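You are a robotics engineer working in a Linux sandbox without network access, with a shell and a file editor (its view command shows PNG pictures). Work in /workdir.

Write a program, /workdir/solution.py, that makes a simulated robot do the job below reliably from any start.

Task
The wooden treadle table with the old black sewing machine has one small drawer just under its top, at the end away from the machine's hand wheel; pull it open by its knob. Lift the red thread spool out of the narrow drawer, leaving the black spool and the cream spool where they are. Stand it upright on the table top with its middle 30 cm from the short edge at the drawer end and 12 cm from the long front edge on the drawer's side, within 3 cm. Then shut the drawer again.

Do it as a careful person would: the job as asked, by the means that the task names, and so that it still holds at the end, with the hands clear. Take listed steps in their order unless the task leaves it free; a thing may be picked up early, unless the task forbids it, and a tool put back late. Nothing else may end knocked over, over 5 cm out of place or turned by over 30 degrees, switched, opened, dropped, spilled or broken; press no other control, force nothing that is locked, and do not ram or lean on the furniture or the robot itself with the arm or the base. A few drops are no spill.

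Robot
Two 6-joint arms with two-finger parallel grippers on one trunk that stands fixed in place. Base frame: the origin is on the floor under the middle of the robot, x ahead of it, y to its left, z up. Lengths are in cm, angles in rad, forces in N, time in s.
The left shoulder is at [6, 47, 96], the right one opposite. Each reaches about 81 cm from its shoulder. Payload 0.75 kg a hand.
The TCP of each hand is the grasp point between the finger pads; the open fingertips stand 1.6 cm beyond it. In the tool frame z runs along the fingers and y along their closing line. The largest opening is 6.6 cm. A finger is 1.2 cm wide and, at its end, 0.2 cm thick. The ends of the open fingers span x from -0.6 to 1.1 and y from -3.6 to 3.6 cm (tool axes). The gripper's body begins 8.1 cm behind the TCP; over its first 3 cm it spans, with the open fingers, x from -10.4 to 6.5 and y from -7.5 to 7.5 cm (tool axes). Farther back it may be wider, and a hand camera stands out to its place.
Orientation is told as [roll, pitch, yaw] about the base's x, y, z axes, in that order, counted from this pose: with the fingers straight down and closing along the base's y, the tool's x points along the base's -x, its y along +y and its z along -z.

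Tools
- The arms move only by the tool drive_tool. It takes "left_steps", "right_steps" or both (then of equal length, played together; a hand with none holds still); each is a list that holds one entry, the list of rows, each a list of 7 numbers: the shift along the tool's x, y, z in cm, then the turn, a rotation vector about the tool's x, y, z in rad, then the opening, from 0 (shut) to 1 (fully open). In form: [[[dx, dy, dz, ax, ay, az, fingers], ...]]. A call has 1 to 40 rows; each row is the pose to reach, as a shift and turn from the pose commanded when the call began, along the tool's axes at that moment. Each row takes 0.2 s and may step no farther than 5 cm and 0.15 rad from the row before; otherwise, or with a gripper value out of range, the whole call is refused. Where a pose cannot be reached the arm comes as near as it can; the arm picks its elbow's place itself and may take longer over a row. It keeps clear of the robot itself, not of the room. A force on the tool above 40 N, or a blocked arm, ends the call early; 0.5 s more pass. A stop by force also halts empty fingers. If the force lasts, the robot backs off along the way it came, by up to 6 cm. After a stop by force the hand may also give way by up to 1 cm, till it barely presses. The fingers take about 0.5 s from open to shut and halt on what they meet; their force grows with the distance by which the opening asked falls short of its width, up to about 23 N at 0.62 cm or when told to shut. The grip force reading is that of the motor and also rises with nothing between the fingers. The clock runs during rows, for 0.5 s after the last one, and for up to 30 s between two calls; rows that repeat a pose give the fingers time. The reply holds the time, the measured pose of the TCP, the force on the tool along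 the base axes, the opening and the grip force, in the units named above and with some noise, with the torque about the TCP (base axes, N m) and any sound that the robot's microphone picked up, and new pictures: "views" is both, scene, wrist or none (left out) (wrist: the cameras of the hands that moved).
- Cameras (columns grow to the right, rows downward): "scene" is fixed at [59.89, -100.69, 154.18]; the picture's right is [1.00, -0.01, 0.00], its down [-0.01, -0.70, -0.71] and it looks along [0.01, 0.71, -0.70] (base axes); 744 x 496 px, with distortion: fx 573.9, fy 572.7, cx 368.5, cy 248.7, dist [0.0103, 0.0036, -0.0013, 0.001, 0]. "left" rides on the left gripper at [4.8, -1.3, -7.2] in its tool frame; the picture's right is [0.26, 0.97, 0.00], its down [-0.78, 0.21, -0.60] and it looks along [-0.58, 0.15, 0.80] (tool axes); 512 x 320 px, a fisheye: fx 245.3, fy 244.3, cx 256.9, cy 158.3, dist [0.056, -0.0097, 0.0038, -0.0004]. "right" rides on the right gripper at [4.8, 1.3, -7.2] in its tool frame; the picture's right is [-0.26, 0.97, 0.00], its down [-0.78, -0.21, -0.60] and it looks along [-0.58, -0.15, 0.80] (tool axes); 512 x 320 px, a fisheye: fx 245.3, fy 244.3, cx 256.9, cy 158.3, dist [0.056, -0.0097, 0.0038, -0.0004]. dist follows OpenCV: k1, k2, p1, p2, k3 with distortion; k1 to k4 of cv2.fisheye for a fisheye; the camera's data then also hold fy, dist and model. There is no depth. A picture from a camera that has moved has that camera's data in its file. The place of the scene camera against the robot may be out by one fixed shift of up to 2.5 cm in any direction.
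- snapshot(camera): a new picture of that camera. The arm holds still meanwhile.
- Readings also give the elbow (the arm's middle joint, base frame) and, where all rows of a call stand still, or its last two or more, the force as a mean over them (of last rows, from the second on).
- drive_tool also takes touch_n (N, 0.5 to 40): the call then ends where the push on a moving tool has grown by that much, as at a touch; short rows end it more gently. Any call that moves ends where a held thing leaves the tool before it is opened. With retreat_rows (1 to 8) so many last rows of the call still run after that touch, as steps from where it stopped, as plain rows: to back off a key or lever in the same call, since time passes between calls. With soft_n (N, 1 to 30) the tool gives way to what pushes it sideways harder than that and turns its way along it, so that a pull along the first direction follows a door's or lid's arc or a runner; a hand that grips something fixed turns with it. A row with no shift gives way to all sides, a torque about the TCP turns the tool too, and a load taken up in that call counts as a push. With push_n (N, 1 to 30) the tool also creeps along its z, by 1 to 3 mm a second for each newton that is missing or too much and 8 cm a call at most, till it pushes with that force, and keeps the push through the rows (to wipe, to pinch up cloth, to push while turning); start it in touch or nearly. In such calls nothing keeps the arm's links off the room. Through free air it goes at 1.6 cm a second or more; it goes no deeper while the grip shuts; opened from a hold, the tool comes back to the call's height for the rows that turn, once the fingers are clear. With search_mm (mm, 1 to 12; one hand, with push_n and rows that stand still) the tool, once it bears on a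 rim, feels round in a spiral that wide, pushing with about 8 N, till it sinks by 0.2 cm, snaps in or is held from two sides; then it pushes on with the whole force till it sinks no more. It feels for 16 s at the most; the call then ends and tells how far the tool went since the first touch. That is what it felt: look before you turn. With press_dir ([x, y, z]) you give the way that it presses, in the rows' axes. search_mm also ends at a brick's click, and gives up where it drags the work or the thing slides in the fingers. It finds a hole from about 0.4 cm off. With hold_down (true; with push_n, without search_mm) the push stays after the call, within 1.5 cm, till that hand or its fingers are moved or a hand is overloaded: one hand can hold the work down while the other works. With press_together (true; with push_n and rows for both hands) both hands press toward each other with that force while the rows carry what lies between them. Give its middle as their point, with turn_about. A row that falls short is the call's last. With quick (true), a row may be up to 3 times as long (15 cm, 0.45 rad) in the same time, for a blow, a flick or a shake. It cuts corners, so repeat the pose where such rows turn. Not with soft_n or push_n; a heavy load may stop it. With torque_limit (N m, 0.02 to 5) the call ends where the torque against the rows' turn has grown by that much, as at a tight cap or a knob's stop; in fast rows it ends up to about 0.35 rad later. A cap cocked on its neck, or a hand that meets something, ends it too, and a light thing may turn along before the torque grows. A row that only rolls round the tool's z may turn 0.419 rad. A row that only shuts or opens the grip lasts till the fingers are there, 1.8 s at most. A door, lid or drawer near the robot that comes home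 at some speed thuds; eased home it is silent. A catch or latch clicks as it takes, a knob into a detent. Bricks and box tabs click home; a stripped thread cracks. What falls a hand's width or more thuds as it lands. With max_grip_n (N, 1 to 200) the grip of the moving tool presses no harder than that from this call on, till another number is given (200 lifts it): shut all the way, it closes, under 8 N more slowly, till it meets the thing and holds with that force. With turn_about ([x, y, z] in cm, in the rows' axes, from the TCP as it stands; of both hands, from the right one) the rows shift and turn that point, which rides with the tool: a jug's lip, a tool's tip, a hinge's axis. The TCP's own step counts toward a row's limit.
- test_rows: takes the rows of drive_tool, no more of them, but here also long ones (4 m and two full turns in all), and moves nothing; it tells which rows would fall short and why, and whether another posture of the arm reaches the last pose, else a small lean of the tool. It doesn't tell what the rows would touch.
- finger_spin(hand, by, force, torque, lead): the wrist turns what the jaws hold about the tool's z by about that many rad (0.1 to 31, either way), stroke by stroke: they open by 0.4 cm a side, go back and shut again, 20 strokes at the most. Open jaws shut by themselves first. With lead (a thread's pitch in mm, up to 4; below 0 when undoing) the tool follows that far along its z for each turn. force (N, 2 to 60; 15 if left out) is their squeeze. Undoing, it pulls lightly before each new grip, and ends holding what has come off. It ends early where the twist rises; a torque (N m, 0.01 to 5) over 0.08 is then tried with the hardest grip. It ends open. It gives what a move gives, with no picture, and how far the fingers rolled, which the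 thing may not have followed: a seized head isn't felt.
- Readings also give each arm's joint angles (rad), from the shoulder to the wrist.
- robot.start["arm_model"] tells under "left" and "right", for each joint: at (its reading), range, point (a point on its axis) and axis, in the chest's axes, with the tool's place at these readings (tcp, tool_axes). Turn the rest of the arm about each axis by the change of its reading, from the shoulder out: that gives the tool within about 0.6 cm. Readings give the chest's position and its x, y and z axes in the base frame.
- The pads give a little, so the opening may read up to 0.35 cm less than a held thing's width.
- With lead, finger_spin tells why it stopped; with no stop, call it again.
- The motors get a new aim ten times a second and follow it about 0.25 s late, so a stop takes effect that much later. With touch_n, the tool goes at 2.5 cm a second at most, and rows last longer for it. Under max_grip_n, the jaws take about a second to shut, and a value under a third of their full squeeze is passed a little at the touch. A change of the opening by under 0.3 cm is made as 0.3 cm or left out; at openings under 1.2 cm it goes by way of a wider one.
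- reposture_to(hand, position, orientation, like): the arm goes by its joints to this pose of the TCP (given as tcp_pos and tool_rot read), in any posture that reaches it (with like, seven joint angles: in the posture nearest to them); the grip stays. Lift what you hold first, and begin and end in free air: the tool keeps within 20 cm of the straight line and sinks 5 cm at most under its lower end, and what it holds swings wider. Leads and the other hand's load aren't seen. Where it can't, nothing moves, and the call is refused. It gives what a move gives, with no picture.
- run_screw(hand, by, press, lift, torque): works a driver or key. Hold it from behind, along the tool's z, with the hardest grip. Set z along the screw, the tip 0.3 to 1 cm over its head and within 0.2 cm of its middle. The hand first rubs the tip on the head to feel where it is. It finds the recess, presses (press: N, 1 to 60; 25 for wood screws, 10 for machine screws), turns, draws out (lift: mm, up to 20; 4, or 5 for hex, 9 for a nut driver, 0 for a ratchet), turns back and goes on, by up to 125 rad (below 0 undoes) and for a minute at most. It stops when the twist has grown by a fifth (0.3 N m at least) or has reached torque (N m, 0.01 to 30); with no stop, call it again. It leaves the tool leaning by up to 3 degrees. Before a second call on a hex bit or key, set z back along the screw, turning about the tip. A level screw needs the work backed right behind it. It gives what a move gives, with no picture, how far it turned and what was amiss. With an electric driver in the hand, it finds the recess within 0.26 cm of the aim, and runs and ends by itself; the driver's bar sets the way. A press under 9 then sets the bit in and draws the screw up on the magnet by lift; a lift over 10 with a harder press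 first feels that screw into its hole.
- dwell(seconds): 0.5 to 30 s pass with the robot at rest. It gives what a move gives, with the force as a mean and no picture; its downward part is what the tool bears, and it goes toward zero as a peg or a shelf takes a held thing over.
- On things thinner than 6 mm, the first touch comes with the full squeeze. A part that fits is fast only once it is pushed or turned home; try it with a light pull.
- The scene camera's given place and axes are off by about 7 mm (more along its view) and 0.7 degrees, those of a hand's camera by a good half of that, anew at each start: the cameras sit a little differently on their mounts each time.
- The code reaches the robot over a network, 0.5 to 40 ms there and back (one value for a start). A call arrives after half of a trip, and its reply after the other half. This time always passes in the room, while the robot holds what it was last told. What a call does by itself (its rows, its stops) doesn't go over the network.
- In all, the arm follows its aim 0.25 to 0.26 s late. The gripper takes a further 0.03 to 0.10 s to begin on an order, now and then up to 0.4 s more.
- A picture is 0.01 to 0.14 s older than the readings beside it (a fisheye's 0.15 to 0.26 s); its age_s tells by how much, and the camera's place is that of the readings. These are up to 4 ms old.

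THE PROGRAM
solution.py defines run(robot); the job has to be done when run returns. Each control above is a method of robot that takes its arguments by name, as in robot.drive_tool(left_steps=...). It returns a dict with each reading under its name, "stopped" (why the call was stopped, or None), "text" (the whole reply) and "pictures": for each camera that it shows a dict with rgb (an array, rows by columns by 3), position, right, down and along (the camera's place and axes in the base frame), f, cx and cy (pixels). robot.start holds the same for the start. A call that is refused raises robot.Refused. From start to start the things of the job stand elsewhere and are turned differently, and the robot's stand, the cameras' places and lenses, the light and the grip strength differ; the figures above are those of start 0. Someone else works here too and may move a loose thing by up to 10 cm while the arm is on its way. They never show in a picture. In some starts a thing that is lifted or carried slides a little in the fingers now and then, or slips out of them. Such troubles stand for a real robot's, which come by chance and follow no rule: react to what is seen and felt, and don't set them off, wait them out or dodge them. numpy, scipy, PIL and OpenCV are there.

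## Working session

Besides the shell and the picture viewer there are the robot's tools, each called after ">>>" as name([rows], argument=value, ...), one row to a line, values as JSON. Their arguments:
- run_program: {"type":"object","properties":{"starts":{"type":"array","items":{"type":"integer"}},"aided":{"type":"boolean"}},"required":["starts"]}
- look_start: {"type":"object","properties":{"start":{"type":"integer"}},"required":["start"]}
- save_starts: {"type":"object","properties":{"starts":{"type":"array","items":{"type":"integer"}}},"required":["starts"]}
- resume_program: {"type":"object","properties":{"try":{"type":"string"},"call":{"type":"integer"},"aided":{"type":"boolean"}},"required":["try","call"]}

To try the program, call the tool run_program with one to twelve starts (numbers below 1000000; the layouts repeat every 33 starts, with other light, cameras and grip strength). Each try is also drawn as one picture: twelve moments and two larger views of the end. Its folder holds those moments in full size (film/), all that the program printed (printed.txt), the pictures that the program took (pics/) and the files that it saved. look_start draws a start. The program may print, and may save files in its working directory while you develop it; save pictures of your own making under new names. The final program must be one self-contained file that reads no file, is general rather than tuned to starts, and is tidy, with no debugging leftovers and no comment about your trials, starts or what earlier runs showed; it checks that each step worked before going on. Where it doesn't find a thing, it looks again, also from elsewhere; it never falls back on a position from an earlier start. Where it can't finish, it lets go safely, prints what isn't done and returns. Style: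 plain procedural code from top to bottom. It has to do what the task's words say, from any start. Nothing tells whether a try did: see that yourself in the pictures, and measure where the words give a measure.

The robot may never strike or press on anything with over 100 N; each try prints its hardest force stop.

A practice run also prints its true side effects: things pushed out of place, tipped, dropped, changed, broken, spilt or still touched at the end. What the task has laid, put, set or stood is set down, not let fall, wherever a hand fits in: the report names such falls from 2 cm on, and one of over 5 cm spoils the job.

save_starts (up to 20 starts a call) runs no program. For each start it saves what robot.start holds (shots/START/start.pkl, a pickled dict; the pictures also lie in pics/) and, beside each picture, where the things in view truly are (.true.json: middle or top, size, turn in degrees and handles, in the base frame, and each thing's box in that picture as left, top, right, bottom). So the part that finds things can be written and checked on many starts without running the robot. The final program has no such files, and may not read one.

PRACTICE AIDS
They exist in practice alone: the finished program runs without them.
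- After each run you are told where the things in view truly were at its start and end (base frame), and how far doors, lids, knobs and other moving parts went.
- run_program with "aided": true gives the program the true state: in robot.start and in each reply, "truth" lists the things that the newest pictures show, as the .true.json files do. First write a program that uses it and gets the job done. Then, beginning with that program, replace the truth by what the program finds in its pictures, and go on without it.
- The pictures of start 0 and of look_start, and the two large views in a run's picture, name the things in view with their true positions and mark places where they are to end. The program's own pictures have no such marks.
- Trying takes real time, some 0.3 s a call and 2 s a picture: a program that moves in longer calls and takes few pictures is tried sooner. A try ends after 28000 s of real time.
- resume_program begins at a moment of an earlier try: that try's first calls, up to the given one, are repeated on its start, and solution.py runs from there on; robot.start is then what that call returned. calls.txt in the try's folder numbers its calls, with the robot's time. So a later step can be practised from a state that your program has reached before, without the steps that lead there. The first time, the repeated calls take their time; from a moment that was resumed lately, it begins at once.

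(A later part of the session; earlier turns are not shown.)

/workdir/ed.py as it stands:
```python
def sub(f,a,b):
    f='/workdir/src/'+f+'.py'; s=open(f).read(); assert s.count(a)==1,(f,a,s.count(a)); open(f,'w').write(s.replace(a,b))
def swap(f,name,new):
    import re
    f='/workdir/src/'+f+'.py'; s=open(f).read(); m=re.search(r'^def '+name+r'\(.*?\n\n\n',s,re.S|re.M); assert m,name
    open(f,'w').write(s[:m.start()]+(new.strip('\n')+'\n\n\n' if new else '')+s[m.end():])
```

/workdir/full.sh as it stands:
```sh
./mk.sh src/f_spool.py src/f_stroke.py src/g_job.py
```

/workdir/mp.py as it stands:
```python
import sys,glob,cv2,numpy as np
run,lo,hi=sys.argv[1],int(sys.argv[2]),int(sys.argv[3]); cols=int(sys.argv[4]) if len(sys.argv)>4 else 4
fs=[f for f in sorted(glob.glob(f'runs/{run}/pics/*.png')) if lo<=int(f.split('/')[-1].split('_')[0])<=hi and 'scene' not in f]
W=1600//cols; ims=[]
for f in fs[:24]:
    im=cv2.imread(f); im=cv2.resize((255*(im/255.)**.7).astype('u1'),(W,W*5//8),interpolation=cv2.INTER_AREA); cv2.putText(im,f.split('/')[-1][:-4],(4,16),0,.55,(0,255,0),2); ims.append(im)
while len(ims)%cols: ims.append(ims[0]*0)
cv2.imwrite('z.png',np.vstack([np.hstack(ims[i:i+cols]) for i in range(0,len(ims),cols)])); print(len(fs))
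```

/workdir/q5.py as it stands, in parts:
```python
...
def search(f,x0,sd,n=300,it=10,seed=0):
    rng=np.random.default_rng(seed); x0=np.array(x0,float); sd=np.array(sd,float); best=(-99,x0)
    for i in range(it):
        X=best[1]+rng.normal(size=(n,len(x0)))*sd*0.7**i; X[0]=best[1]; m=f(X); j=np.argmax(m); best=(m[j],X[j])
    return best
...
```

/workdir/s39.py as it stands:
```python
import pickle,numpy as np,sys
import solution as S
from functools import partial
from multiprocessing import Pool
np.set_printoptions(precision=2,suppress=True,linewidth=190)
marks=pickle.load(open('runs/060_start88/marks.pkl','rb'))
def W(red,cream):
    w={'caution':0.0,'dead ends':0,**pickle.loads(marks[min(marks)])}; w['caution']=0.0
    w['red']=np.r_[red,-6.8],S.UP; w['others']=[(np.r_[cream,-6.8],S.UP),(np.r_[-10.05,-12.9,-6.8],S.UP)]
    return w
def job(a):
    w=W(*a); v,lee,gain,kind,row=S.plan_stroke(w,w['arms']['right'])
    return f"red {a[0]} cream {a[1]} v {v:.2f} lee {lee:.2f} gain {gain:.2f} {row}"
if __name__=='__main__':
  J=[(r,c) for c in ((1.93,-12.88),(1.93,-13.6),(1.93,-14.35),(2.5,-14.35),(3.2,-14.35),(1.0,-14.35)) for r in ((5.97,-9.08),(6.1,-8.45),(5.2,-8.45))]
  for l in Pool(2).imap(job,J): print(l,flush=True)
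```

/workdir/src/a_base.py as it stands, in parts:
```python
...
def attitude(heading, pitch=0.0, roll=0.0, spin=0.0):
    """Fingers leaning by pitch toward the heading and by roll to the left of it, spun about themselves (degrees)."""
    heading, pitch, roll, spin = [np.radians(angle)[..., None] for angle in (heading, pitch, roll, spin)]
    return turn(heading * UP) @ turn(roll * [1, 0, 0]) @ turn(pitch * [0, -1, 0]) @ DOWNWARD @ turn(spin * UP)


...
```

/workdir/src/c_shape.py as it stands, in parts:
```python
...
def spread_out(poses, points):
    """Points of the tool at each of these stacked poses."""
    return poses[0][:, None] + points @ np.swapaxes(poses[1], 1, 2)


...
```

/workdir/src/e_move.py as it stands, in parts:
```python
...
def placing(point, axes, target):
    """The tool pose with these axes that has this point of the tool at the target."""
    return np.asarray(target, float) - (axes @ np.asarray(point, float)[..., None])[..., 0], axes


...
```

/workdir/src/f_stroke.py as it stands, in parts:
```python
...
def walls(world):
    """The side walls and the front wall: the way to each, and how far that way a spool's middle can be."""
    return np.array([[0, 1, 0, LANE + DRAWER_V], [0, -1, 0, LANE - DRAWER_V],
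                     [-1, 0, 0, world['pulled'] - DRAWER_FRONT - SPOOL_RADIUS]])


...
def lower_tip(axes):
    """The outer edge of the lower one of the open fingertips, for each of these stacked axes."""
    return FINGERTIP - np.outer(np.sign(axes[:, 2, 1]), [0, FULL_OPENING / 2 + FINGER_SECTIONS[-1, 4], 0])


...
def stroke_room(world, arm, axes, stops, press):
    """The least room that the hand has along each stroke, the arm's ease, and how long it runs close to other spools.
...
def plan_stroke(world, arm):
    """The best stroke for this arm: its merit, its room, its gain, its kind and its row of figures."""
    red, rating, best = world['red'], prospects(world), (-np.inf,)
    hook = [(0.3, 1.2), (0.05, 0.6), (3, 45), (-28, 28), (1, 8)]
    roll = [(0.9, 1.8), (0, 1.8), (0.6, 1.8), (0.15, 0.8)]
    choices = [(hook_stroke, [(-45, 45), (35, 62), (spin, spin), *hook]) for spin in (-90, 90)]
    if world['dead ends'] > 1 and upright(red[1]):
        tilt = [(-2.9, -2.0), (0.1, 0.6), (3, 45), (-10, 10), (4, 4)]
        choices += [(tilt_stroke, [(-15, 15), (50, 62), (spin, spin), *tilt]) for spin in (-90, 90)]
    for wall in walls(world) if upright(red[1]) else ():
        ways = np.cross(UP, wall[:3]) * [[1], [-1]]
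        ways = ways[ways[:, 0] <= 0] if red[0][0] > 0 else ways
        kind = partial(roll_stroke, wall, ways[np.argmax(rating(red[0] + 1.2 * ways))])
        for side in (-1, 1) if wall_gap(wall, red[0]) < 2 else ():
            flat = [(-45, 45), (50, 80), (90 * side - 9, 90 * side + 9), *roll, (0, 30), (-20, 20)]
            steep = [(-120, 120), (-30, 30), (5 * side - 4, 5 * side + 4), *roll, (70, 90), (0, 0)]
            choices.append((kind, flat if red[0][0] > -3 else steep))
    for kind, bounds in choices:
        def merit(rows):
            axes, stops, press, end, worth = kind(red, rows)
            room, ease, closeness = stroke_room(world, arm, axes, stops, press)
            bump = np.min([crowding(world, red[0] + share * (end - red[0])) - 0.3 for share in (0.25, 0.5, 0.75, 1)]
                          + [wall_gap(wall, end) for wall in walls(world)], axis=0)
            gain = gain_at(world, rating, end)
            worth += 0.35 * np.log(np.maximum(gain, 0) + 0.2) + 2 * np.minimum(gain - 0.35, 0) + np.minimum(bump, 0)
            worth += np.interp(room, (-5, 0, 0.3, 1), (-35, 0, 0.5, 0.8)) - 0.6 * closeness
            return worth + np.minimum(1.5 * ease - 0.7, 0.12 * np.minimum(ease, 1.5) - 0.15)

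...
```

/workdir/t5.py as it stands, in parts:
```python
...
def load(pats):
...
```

```bash
cd /workdir && for s in 1012 1045; do echo == $s; grep "coax choice\|standing\|TRUE\|red in drawer\|pressed\|dragged\|pinched" runs/075_start$s/notes.txt | cut -c1-190 | head -42; done
```

```text
== 1012
[52] standing [-9.98, -12.96, 55.28, -0.0] [1.99, -12.87, 41.66, -4.79] [6.07, -9.11, 33.37, 31.22]
[52] red in drawer [6.07, -9.11, -6.8, 0.0, 0.0, 1.0, 33.37, 31.22] [6.12, -9.12, -6.8, 0.0, 0.0, 1.0, 33.14, 30.45]
[52] coax choice right -0.27 0.61 [2.65, 58.12, 90.12, 0.9, 0.38, 0.61, 0.6, 7.02, -12.31]
[60] standing [-10.05, -12.9, 44.75, -1.2] [5.94, -9.07, 41.84, 40.44] [1.97, -12.84, 55.85, -5.72]
[60] red in drawer [5.94, -9.07, -6.8, 0.0, 0.0, 1.0, 41.84, 40.44] [5.94, -9.07, -6.8, 0.0, 0.0, 1.0, 39.64, 40.44]
[60] coax choice right -0.23 0.61 [2.65, 57.73, 90.07, 0.9, 0.38, 0.61, 0.62, 14.28, -2.07]
[68] standing [-9.99, -12.94, 53.79, 0.15] [6.18, -9.21, 26.33, 30.23] [1.98, -12.87, 42.13, -5.28]
[68] red in drawer [6.18, -9.21, -6.8, 0.0, 0.0, 1.0, 26.33, 30.23] [5.72, -9.17, -6.8, 0.0, 0.0, 1.0, 25.89, 27.68]
[68] coax choice right 0.0 0.62 [-0.0, 62.0, 90.0, -2.62, 0.1, 20.39, 3.18, 4.0]
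[86] TRUE beside [1.94, -12.87, -6.8, 0.0, -90.0] tip [6.96, -9.32, -0.86] low [5.29, -9.31, -4.03]
[87]   pressed [0.19, 0.05, 0.22] [-13.5, -20.0, 13.6]
[88] TRUE pressed [1.94, -12.87, -6.8, 0.0, -90.0] tip [7.03, -9.15, -0.91] low [5.37, -9.17, -4.08]
[89]   dragged [0.07, 0.06, 0.04] [6.5, 9.3, -6.7]
[90] TRUE dragged [1.94, -12.87, -6.8, 0.0, -90.0] tip [4.92, -9.26, -1.08] low [3.27, -9.29, -4.26]
[91]   dragged [-0.17, -0.11, -0.87] [9.9, 16.2, -11.4]
[92] TRUE dragged [1.94, -12.87, -6.8, 0.0, -90.0] tip [2.67, -9.55, -2.02] low [0.98, -9.62, -5.18]
[95] TRUE out [1.94, -12.87, -6.8, 0.0, -90.0] tip [-0.97, -9.56, 3.18] low [-2.63, -9.57, 0.01]
[104] standing [-10.35, -12.99, 53.9, -0.15] [1.97, -12.89, 40.28, -5.36] [6.07, -10.15, 4.85, 15.68]
[104] red in drawer [6.07, -10.15, -6.8, 0.0, 0.0, 1.0, 4.85, 15.68] [3.5, -9.51, -7.7, 1.0, 0.0, 0.0, 75.28, 38.48]
[104] coax choice right -0.65 3.72 [-3.17, 61.4, 90.0, 0.3, 0.38, 20.54, 2.24, 3.57]
[112] standing [-10.35, -12.95, 49.53, -1.2] [1.92, -12.9, 47.35, -6.19]
[112] red in drawer [-10.35, -12.95, -6.8, 0.0, 0.0, 1.0, 49.53, -1.2] [3.57, -9.42, -7.7, 1.0, 0.03, 0.0, 87.47, 44.25]
[112] coax choice right -0.66 3.55 [-2.0, 61.33, 90.0, 0.3, 0.24, 20.77, 1.34, 3.49]
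[120] standing [-10.3, -13.02, 52.45, -0.15] [1.95, -12.89, 36.72, -4.9] [6.18, -10.03, 3.55, 15.86]
[120] red in drawer [6.18, -10.03, -6.8, 0.0, 0.0, 1.0, 3.55, 15.86] [3.51, -9.42, -7.7, 1.0, 0.03, 0.0, 79.05, 38.16]
[120] coax choice right -0.59 2.88 [-1.94, 61.47, 90.0, 0.3, 0.31, 16.78, 0.99, 2.83]
[128] standing [-10.4, -12.99, 47.46, -1.2] [1.93, -12.87, 44.13, -6.44] [4.06, -9.3, 4.51, 24.66]
[128] red in drawer [4.06, -9.3, -6.8, 0.0, 0.0, 1.0, 4.51, 24.66] [3.55, -9.52, -7.7, 1.0, -0.02, 0.0, 78.66, 43.04]
[128] coax choice right -0.78 4.05 [-4.03, 61.11, 90.0, 0.3, 0.48, 21.98, 3.5, 3.87]
[136] standing [-10.32, -12.98, 52.67, -0.15] [1.99, -12.93, 37.46, -4.75] [6.15, -10.25, 6.49, 14.56]
[136] red in drawer [6.15, -10.25, -6.8, 0.0, 0.0, 1.0, 6.49, 14.56] [3.55, -9.44, -7.7, 1.0, 0.02, 0.0, 67.54, 36.84]
[136] coax choice right -0.62 2.71 [-2.22, 61.63, 90.0, 0.3, 0.35, 21.3, 2.03, 2.62]
[144] standing [-10.34, -12.98, 48.12, -1.2] [1.93, -12.9, 46.81, -6.05]
[144] red in drawer [-10.34, -12.98, -6.8, 0.0, 0.0, 1.0, 48.12, -1.2] [3.57, -9.42, -7.7, 1.0, 0.03, 0.0, 89.5, 42.31]
[144] coax choice right -0.67 3.37 [-2.0, 61.35, 90.0, 0.3, 0.21, 20.58, 1.36, 3.31]
== 1045
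[68] standing [-10.09, -12.9, 56.12, -0.15] [6.0, -9.12, 42.17, 39.4] [1.87, -12.9, 46.01, -5.44]
[68] red in drawer [6.0, -9.12, -6.8, 0.0, 0.0, 1.0, 42.17, 39.4] [6.0, -9.12, -6.8, 0.0, 0.0, 1.0, 41.51, 39.4]
[68] coax choice right -0.24 0.6 [2.79, 57.75, 90.0, 0.91, 0.34, 0.6, 0.6, 14.84, 0.31]
[76] standing [-10.18, -12.9, 48.89, -1.35] [5.99, -9.04, 43.45, 39.42] [1.78, -12.87, 51.65, -5.7]
[76] red in drawer [5.99, -9.04, -6.8, 0.0, 0.0, 1.0, 43.45, 39.42] [6.05, -8.98, -6.8, 0.0, 0.0, 1.0, 43.21, 40.38]
[76] coax choice right -0.23 0.62 [5.96, 57.64, -89.85, 0.9, 0.24, 0.62, 0.5, 11.07, -8.2]
[84] standing [-10.1, -12.95, 55.66, -0.15] [5.94, -9.15, 43.11, 39.58] [1.81, -12.87, 47.27, -5.83]
[84] red in drawer [5.94, -9.15, -6.8, 0.0, 0.0, 1.0, 43.11, 39.58] [5.99, -9.11, -6.8, 0.0, 0.0, 1.0, 42.09, 39.76]
[84] coax choice right 0.0 0.6 [0.0, 62.0, 90.0, -2.39, 0.1, 19.97, -2.18, 4.0]
[102] TRUE beside [1.94, -12.87, -6.8, 0.0, -90.0] tip [6.86, -9.09, -0.92] low [5.18, -9.11, -4.08]
[103]   pressed [0.25, 0.03, 0.08] [-10.9, -14.7, 12.7]
[104] TRUE pressed [1.94, -12.87, -6.8, 0.0, -90.0] tip [7.1, -9.13, -1.04] low [5.45, -9.12, -4.22]
[105]   dragged [0.23, 0.18, -0.08] [7.8, 12.7, -7.0]
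[106] TRUE dragged [1.94, -12.87, -6.8, 0.0, -90.0] tip [5.08, -8.91, -1.2] low [3.44, -8.88, -4.38]
[107]   dragged [0.32, -0.16, -0.32] [10.0, 16.0, -10.5]
[108] TRUE dragged [3.42, -9.37, -6.9, 68.0, 89.0] tip [3.17, -9.18, -1.44] low [1.52, -9.15, -4.62]
[111] TRUE out [1.94, -12.87, -6.8, 0.0, -90.0] tip [-0.91, -9.19, 3.33] low [-2.56, -9.18, 0.16]
[120] standing [-9.99, -12.92, 51.41, -0.15] [1.94, -12.89, 46.72, -5.96]
[120] red in drawer [-9.99, -12.92, -6.8, 0.0, 0.0, 1.0, 51.41, -0.15] [2.96, -9.25, -7.7, 1.0, 0.03, 0.0, 80.34, 42.0]
[120] coax choice right -0.01 2.33 [5.45, 61.99, -90.0, 0.3, 0.59, 20.01, 0.87, 2.2]
[138] TRUE beside [3.11, -9.36, -7.8, 90.0, 109.0] tip [7.35, -9.1, -2.33] low [5.68, -9.26, -5.49]
[139]   pressed [0.14, 0.18, 0.11] [-10.1, -12.7, 11.8]
[140] TRUE pressed [3.11, -9.36, -7.8, 90.0, 109.0] tip [7.56, -8.95, -2.84] low [5.9, -9.1, -6.01]
[141]   dragged [0.28, -0.08, 0.08] [13.1, 15.6, -11.0]
[142] TRUE dragged [3.11, -9.36, -7.8, 90.0, 109.0] tip [6.61, -9.34, -2.87] low [4.96, -9.51, -6.04]
[143]   dragged [0.28, -0.05, 0.15] [12.7, 15.4, -10.7]
[144] TRUE dragged [3.11, -9.36, -7.8, 90.0, 109.0] tip [5.52, -9.42, -2.8] low [3.87, -9.59, -5.97]
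[147] TRUE out [1.94, -12.87, -6.8, 0.0, -90.0] tip [-0.8, -9.93, 2.63] low [-2.47, -10.07, -0.53]
[155] standing [-10.13, -12.9, 54.68, -0.15] [1.91, -12.95, 40.5, -5.7]
[155] red in drawer [-10.13, -12.9, -6.8, 0.0, 0.0, 1.0, 54.68, -0.15] [2.91, -9.34, -7.7, 1.0, -0.01, 0.0, 80.48, 46.09]
[155] coax choice right 0.06 2.4 [5.89, 62.0, -90.0, 0.3, 0.6, 20.74, -0.44, 2.28]
[172] TRUE beside [3.11, -9.36, -7.8, 90.0, 109.0] tip [7.31, -9.07, -2.4] low [5.64, -9.27, -5.56]
[173]   pressed [0.04, 0.07, 0.08] [-11.2, -14.6, 13.4]
[174] TRUE pressed [3.11, -9.36, -7.8, 90.0, 109.0] tip [7.41, -9.07, -2.87] low [5.75, -9.25, -6.04]
[175]   dragged [0.22, -0.28, 0.25] [13.4, 15.5, -9.1]
[176] TRUE dragged [3.11, -9.36, -7.8, 90.0, 109.0] tip [6.45, -9.54, -2.7] low [4.8, -9.72, -5.87]
[177]   dragged [0.26, -0.37, 0.1] [13.1, 15.9, -9.2]
[178] TRUE dragged [3.11, -9.36, -7.8, 90.0, 109.0] tip [5.36, -9.74, -2.84] low [3.71, -9.92, -6.02]
[181] TRUE out [1.77, -13.02, -6.8, 0.0, -83.0] tip [-0.91, -10.04, 2.46] low [-2.58, -10.22, -0.71]
[189] standing [-10.07, -12.93, 54.14, -0.15] [1.73, -13.06, 43.76, -5.7]
[189] red in drawer [-10.07, -12.93, -6.8, 0.0, 0.0, 1.0, 54.14, -0.15] [2.92, -9.32, -7.7, 1.0, 0.0, 0.0, 85.0, 45.12]
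[189] coax choice right 0.04 2.39 [5.77, 62.0, -90.0, 0.3, 0.6, 21.85, 1.35, 2.24]
```

```bash
cd /workdir && python3 -c "
import pickle
log,_=pickle.load(open('runs/075_start1012/log.pkl','rb'))
last={}
for i,(n,k,r) in enumerate(log):
    for t in r.get('truth') or []:
        if 'spool' in t['name']: last.setdefault(t['name'],[]).append((i,[round(x,2) for x in t['centre']],t['tilt'],t['yaw']))
for k,v in last.items(): print(k,len(v),v[0],v[-1])
print(len(log))
"; ls runs/075_start1012/pics | tail -8; python3 mp.py 075_start1012 137 146 2
```

```text
thread spool 323 (25, [62.8, 9.4, 69.2], 0, 75.0) (146, [48.7, 4.0, 68.3], 90, 110.0)
147
165_right.json
165_right.png
167_right.json
167_right.png
169_right.json
169_right.png
171_right.json
171_right.png
4
```

View /workdir/runs/075_start1012/film.png

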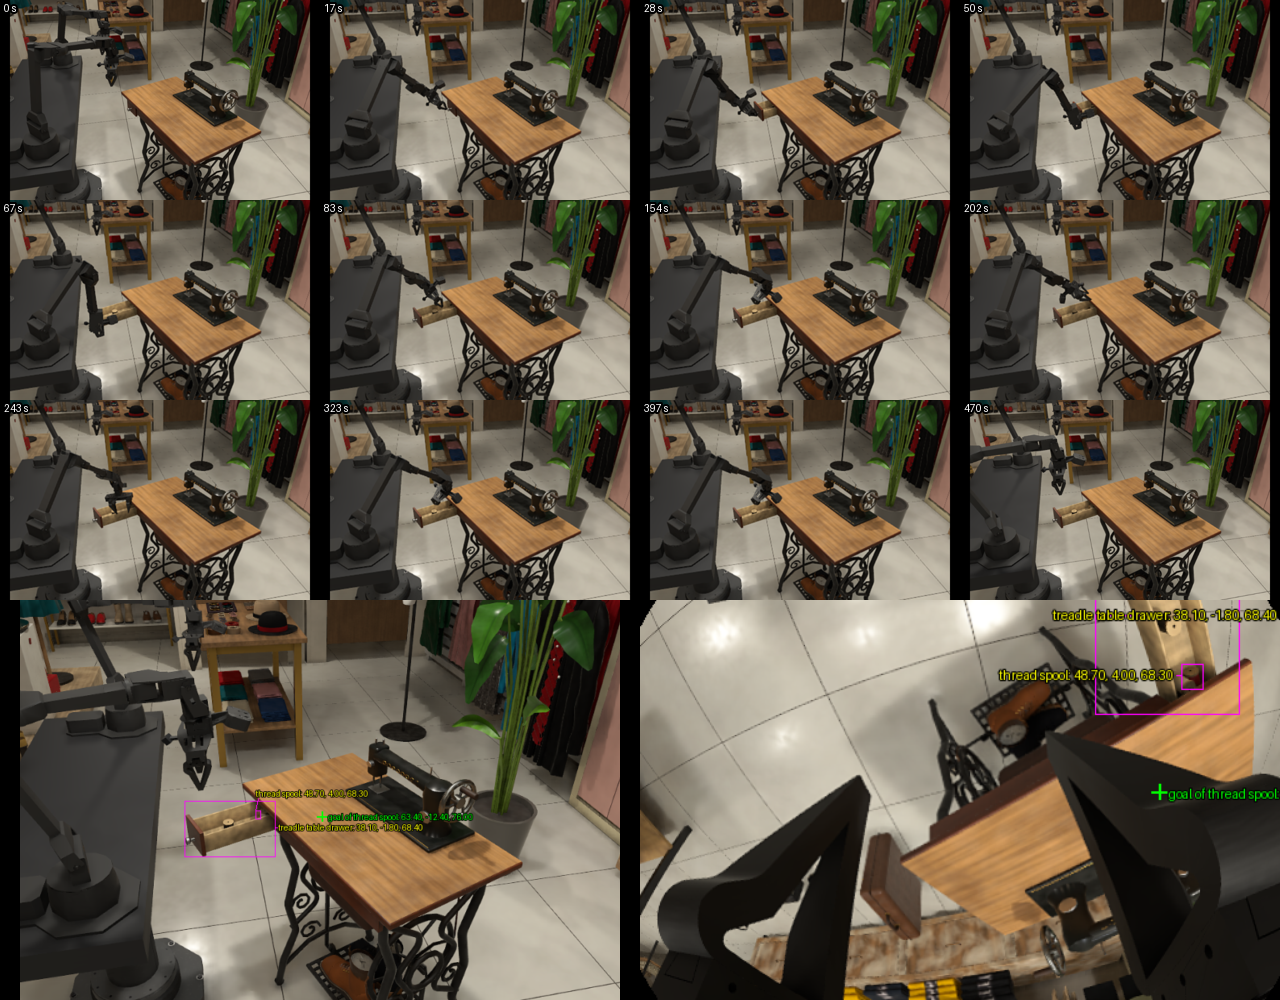

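View /workdir/z.png

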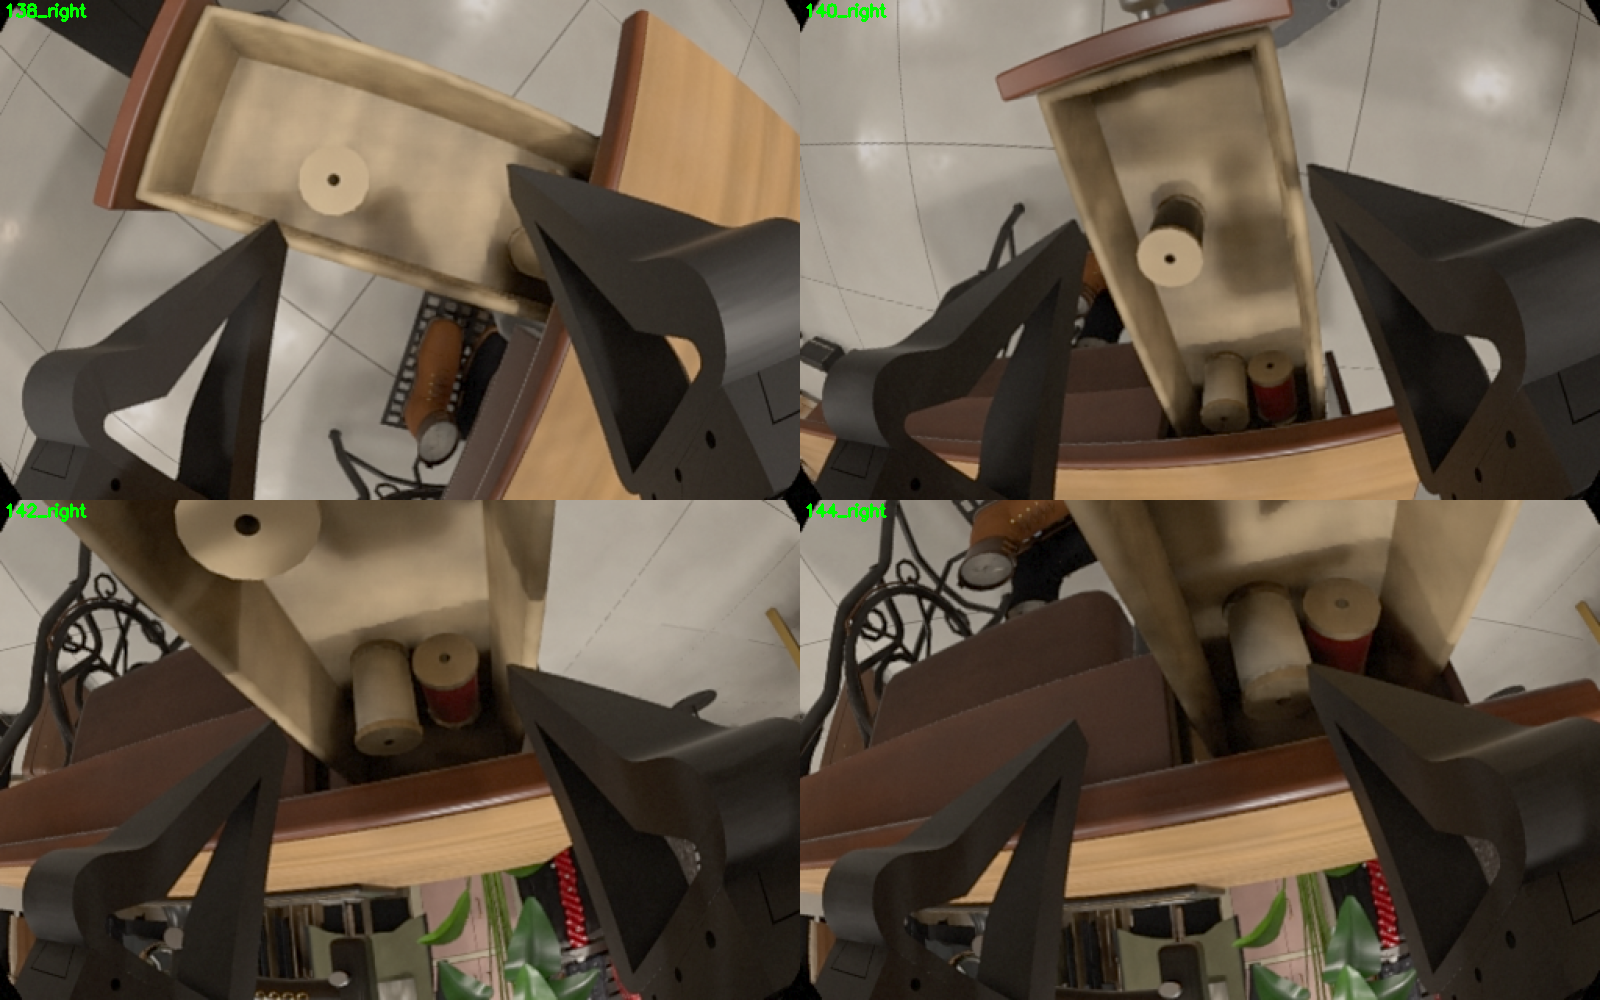

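```bash
cd /workdir && python3 -c "
import pickle
for s in (1012,1045):
  log,_=pickle.load(open(f'runs/075_start{s}/log.pkl','rb'))
  for i in (len(log)-3,len(log)-5):
    print(s,i,[([round(x,1) for x in t['centre']],t['tilt'],t['yaw']) for t in log[i][2].get('truth') or [] if 'spool' in t['name']])
"; grep "coax choice\|red in drawer" runs/075_start1045/notes.txt | sed 's/red in drawer \[[^]]*\]//' | cut -c1-110 | tail -24
```

```text
1012 144 [([48.7, 4.0, 68.3], 90, 110.0), ([36.8, -3.9, 69.2], 0, -89.0), ([48.3, 0.3, 69.2], 0, -90.0)]
1012 142 [([48.7, 4.0, 68.3], 90, 110.0), ([48.3, 0.3, 69.2], 0, -90.0), ([36.8, -3.9, 69.2], 0, -89.0)]
1045 1049 [([48.2, 4.0, 68.2], 90, 109.0), ([49.2, -0.8, 69.2], 0, -83.0), ([37.0, -3.8, 69.2], 0, -90.0)]
1045 1047 [([48.2, 4.0, 68.2], 90, 109.0), ([49.2, -0.8, 69.2], 0, -83.0)]
[637]  [2.97, -9.35, -7.7, 1.0, -0.01, 0.0, 82.81, 44.76]
[637] coax choice right 0.02 2.39 [5.36, 62.0, -90.0, 0.3, 0.6, 20.05, -0.6, 2.28]
[672]  [2.97, -9.42, -7.7, 1.0, -0.05, 0.0, 83.0, 45.36]
[672] coax choice right 0.06 2.47 [5.46, 62.0, -90.0, 0.3, 0.57, 22.24, 2.73, 2.3]
[707]  [2.94, -9.32, -7.7, 1.0, 0.0, 0.0, 93.32, 46.06]
[707] coax choice right 0.04 2.4 [5.59, 61.94, -90.0, 0.3, 0.6, 21.2, -0.99, 2.3]
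[742]  [2.94, -9.32, -7.7, 1.0, 0.0, 0.0, 84.07, 44.83]
[742] coax choice right 0.02 2.42 [5.6, 62.0, -90.0, 0.3, 0.6, 25.53, 2.15, 2.26]
[777]  [2.97, -9.28, -7.7, 1.0, 0.0, 0.0, 82.66, 44.3]
[777] coax choice right -0.01 2.37 [5.34, 62.0, -90.0, 0.3, 0.6, 19.47, -0.1, 2.26]
[811]  [2.94, -9.29, -7.7, 1.0, 0.0, 0.0, 84.8, 47.0]
[811] coax choice right 0.0 2.42 [5.6, 62.0, -90.0, 0.3, 0.6, 21.99, 0.85, 2.28]
[845]  [2.94, -9.38, -7.7, 1.0, -0.02, 0.0, 82.03, 47.21]
[845] coax choice right 0.05 2.33 [5.63, 61.93, -90.0, 0.3, 0.6, 20.58, 2.29, 2.17]
[879]  [2.91, -9.32, -7.7, 1.0, 0.01, 0.0, 82.76, 44.94]
[879] coax choice right 0.05 2.34 [5.81, 62.0, -90.0, 0.3, 0.53, 18.54, -3.38, 2.28]
[913]  [2.94, -9.32, -7.7, 1.0, 0.0, 0.0, 86.32, 44.23]
[913] coax choice right 0.03 2.45 [5.6, 62.0, -90.0, 0.3, 0.6, 24.94, 0.85, 2.31]
[947]  [2.91, -9.29, -7.7, 1.0, 0.03, 0.0, 82.54, 45.04]
[947] coax choice right 0.03 2.49 [4.81, 61.67, 90.0, 0.3, 0.6, 21.11, 2.48, 2.33]
[984]  [2.91, -9.35, -7.7, 1.0, -0.01, 0.0, 85.1, 45.96]
[984] coax choice right 0.04 3.53 [9.89, 61.8, 90.0, 0.34, 0.53, 28.72, 1.34, 3.21]
[1020]  [2.94, -9.32, -7.7, 1.0, -0.01, 0.0, 87.82, 46.57]
[1020] coax choice right 0.03 3.69 [12.65, 62.0, 90.0, 0.6, 0.59, 20.45, 3.93, 3.26]
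```

```bash
cd /workdir && cp -r src src_tilt && cp src_bak12/*.py src/ && ./full.sh && cat > s41.py <<'E'
from s39 import *
def ahead_of(wall,lengthwise,rows):
    heading,pitch,spin,depth,behind,length,aside,slope,veer=rows.T
    axes=S.attitude(heading,pitch,0,spin); toward=wall[:3]
    points=S.spread_out(S.placing(S.lower_tip(axes),axes,-np.outer(depth,S.UP)),S.OPEN_FINGERS)
    points[np.linalg.norm(points[...,:2],axis=-1)>4.5]=9.0
    along=points@lengthwise-behind[:,None]
    reach=np.where(abs(along)<1.6,points@toward+np.sqrt(abs(1.6**2-along**2)),-9)
    biting,touching=np.where(points[...,2]<-0.45,reach,-9)[:,::2],np.where(points[...,2]<0,reach,-9)
    return along[np.arange(len(rows)),2*biting.argmax(1)], touching.max(1)-biting.max(1)
def job(a):
    red,side=a; w=W(red,(1.93,-12.88)); arm=w['arms']['right']; wall=S.walls(w)[0]; way=np.array([-1.,0,0])
    kind=partial(S.roll_stroke,wall,way)
    def parts(rows):
        axes,stops,press,end,worth=kind(w['red'],rows); room,ease,cl=S.stroke_room(w,arm,axes,stops,press); ah,ex=ahead_of(wall,way,rows)
        return room,ease,ah,ex
    def merit(rows):
        room,ease,ah,ex=parts(rows)
        return 10*np.minimum(room-0.03,0)+np.minimum(ease-.5,0)-ah-5*np.maximum(ex-.08,0)+.3*rows[:,3]+.3*rows[:,6]
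    row,v=S.search(merit,[(-30,30),(50,80),(90*side-25,90*side+25),(.7,1.8),(-1.2,1),(.3,.3),(.2,.6),(0,30),(-20,20)],70)
    return f"{red} v {v:.2f} room,ease,ahead,excess {np.ravel(parts(row[None]))} {row}"
if __name__=='__main__':
  J=[(r,s) for r in ((5.97,-9.08),(6.2,-8.42),(5.8,-8.42),(5.4,-8.42)) for s in (-1,1)]
  for l in Pool(2).imap(job,J): print(l,flush=True)
E
python3 s41.py
```

```text
(5.97, -9.08) v -0.37 room,ease,ahead,excess [0.03 0.98 0.76 0.  ] [  5.99  62.69 -70.18   1.06  -0.91   0.3    0.21  15.     0.58]
(5.97, -9.08) v -1.47 room,ease,ahead,excess [-0.06  0.5   0.94  0.  ] [ -0.87  60.13  80.63   0.7   -1.04   0.3    0.52   3.75 -17.12]
(6.2, -8.42) v 0.01 room,ease,ahead,excess [0.03 0.5  0.5  0.01] [  4.34  64.23 -77.35   1.52  -0.63   0.3    0.2   22.57 -17.26]
(6.2, -8.42) v 0.15 room,ease,ahead,excess [0.03 0.5  0.28 0.06] [  0.22  62.98 108.93   1.22  -0.47   0.3    0.2   19.26 -12.55]
(5.8, -8.42) v 0.24 room,ease,ahead,excess [0.03 0.94 0.23 0.06] [  8.4   63.99 -68.71   1.17  -0.37   0.3    0.41  19.31 -18.25]
(5.8, -8.42) v 0.30 room,ease,ahead,excess [0.03 0.75 0.13 0.06] [  2.65  61.62 107.57   1.21  -0.31   0.3    0.23  17.83 -19.4 ]
(5.4, -8.42) v 0.41 room,ease,ahead,excess [ 0.03  1.   -0.01  0.08] [  6.9   61.4  -76.99   1.    -0.12   0.3    0.34  15.95 -14.81]
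(5.4, -8.42) v 0.38 room,ease,ahead,excess [ 0.03  0.88 -0.01  0.08] [  2.07  60.61 105.35   1.    -0.17   0.3    0.22  10.6  -14.2 ]
```

```bash
cd /workdir && cat > /tmp/e.py <<'E'
from ed import *
sub('f_stroke','''    roll = [(0.9, 1.8), (0, 1.8), (0.6, 1.8), (0.15, 0.8)]
''','''    # At a dead end, a short roll with the fingertip's corner on the spool's near side will do.
    behind, length, twist = ((-1.0, 0.3), (0.35, 0.6), 20) if world['dead ends'] else ((0, 1.8), (0.6, 1.8), 9)
    roll = [(0.9, 1.8), behind, length, (0.15, 0.8)]
''')
sub('f_stroke','(90 * side - 9, 90 * side + 9)','(90 * side - twist, 90 * side + twist)')
sub('f_stroke','np.interp(room, (-5, 0, 0.3, 1), (-35, 0, 0.5, 0.8))','np.interp(room, (-5, 0, 0.3, 1), (-200 if world[\'dead ends\'] else -35, 0, 0.5, 0.8))')
E
PYTHONPATH=. python3 /tmp/e.py && ./full.sh && cat > s42.py <<'E'
from s39 import *
def job(a):
    w=W(a[0],(1.93,-12.88)); w['dead ends']=a[1]; v,lee,gain,kind,row=S.plan_stroke(w,w['arms']['right'])
    return f"red {a} v {v:.2f} lee {lee:.2f} gain {gain:.2f} {row}"
if __name__=='__main__':
  J=[(r,d) for r in ((5.97,-9.08),(6.05,-9.15),(6.3,-8.45),(5.9,-8.45),(5.5,-8.45),(5.1,-8.45),(4.5,-8.45),(3.7,-8.45),(2.9,-8.45)) for d in (0,1)]
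  for l in Pool(2).imap(job,J): print(l,flush=True)
E
python3 s42.py
```

```text
red ((5.97, -9.08), 0) v -2.68 lee -0.25 gain 0.60 [ 2.32 57.87 90.13  0.9   0.42  0.6   0.6   8.98 -1.41]
red ((5.97, -9.08), 1) v -8.25 lee -0.33 gain 0.49 [-7.25 57.07 83.93  0.9  -0.3   0.49  0.59 25.05 15.08]
red ((6.05, -9.15), 0) v -2.73 lee -0.25 gain 0.60 [ 2.43 57.81 90.51  0.9   0.36  0.6   0.64 11.75  1.67]
red ((6.05, -9.15), 1) v -8.90 lee -0.68 gain 0.44 [-10.85  56.1   84.71   0.9   -0.49   0.44   0.38  23.31   3.24]
red ((6.3, -8.45), 0) v -2.99 lee -0.31 gain 0.62 [ 4.8  58.7  90.02  0.9   0.47  0.62  0.6  14.16 -9.82]
red ((6.3, -8.45), 1) v -4.85 lee 0.03 gain 0.53 [  9.05  63.43 -70.08   1.2   -0.86   0.53   0.25  19.28 -16.49]
red ((5.9, -8.45), 0) v -2.44 lee -0.23 gain 0.60 [ 2.97 57.73 89.85  0.9   0.39  0.6   0.64 19.62  0.1 ]
red ((5.9, -8.45), 1) v -1.76 lee 0.01 gain 0.39 [ -1.49  61.15 105.76   1.27  -0.26   0.39   0.34  10.26 -10.88]
red ((5.5, -8.45), 0) v -1.69 lee 0.01 gain 0.60 [ -0.1   60.09 -81.33   0.97   0.02   0.6    0.51  12.36 -16.41]
red ((5.5, -8.45), 1) v -1.12 lee 0.03 gain 0.54 [ -1.07  61.77 108.05   1.18   0.1    0.54   0.37  18.16 -17.02]
red ((5.1, -8.45), 0) v -1.12 lee 0.05 gain 0.60 [  0.46  59.87 -81.03   1.19   0.32   0.6    0.37  26.45   5.78]
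red ((5.1, -8.45), 1) v -0.55 lee 0.02 gain 0.39 [  3.35  62.29 -71.91   1.22   0.18   0.39   0.58  22.22 -18.37]
red ((4.5, -8.45), 0) v -1.03 lee 0.03 gain 0.70 [-5.9  56.84 98.72  1.19  0.1   0.7   0.48  8.3   4.68]
red ((4.5, -8.45), 1) v -0.48 lee 0.03 gain 0.35 [ -5.72  58.09 103.     1.16   0.09   0.35   0.6   24.8  -14.08]
red ((3.7, -8.45), 0) v -0.46 lee 0.03 gain 0.75 [-5.26 57.49 98.53  1.24  0.51  0.75  0.36 13.34 -8.2 ]
red ((3.7, -8.45), 1) v -0.38 lee 0.01 gain 0.44 [  5.    58.69 -77.56   1.23   0.28   0.44   0.52  29.55 -18.08]
red ((2.9, -8.45), 0) v 0.48 lee 0.07 gain 7.75 [ 0.23 62.   90.    0.53  0.14 19.97 12.76  7.19]
red ((2.9, -8.45), 1) v 0.48 lee 0.07 gain 7.80 [ 2.24 62.   90.    0.44  0.14 20.18 10.58  7.4 ]
```

>>> run_program(starts=[1078,1111], aided=true)

```text
start 1078: the program ran to its end; ended at 2544 s after 926 calls; force stops 21, the hardest at 54 N; side effects: old spool was pushed out of place; picture: runs/076_start1078/film.png
truly, at the start (base frame, cm): treadle table drawer middle [59.1, 5.9, 68.4], slid to 0.0 (shut 0.0, open 22.5); treadle table top top [75.5, -16.5, 76.0], turned -70.0 degrees
truly, at the end (base frame, cm): treadle table drawer middle [38.0, -1.8, 68.4], slid to 22.45 (shut 0.0, open 22.5); thread spool middle [51.7, 6.3, 69.2], turned 65.0 degrees; treadle table top top [75.5, -16.5, 76.0], turned -70.0 degrees
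truly, parts that move: treadle table drawer slides from 0 (shut) to 225 (open) mm: 0 at the start, 0 to 225 on the way, 224.5 at the end
Stopped because the red spool did not get to its place. Not done: stand the red spool at its place; shut the drawer.

start 1111: the program ran to its end; ended at 454 s after 168 calls; force stops 8, the hardest at 40 N; side effects: old spool was dragged, not carried; picture: runs/076_start1111/film.png
truly, at the start (base frame, cm): treadle table drawer middle [59.1, 5.8, 68.4], slid to 0.0 (shut 0.0, open 22.5); treadle table top top [75.5, -16.5, 76.0], turned -70.0 degrees
truly, at the end (base frame, cm): treadle table drawer middle [38.0, -1.8, 68.4], slid to 22.49 (shut 0.0, open 22.5); treadle table top top [75.5, -16.5, 76.0], turned -70.0 degrees; thread spool middle [49.9, 0.1, 69.2], turned -156.0 degrees; thread spool middle [37.1, -3.8, 69.2], turned -90.0 degrees
truly, parts that move: treadle table drawer slides from 0 (shut) to 225 (open) mm: 0 at the start, 0 to 225 on the way, 224.9 at the end
Stopped because the arm found no clear way. Not done: stand the red spool at its place; shut the drawer.
```

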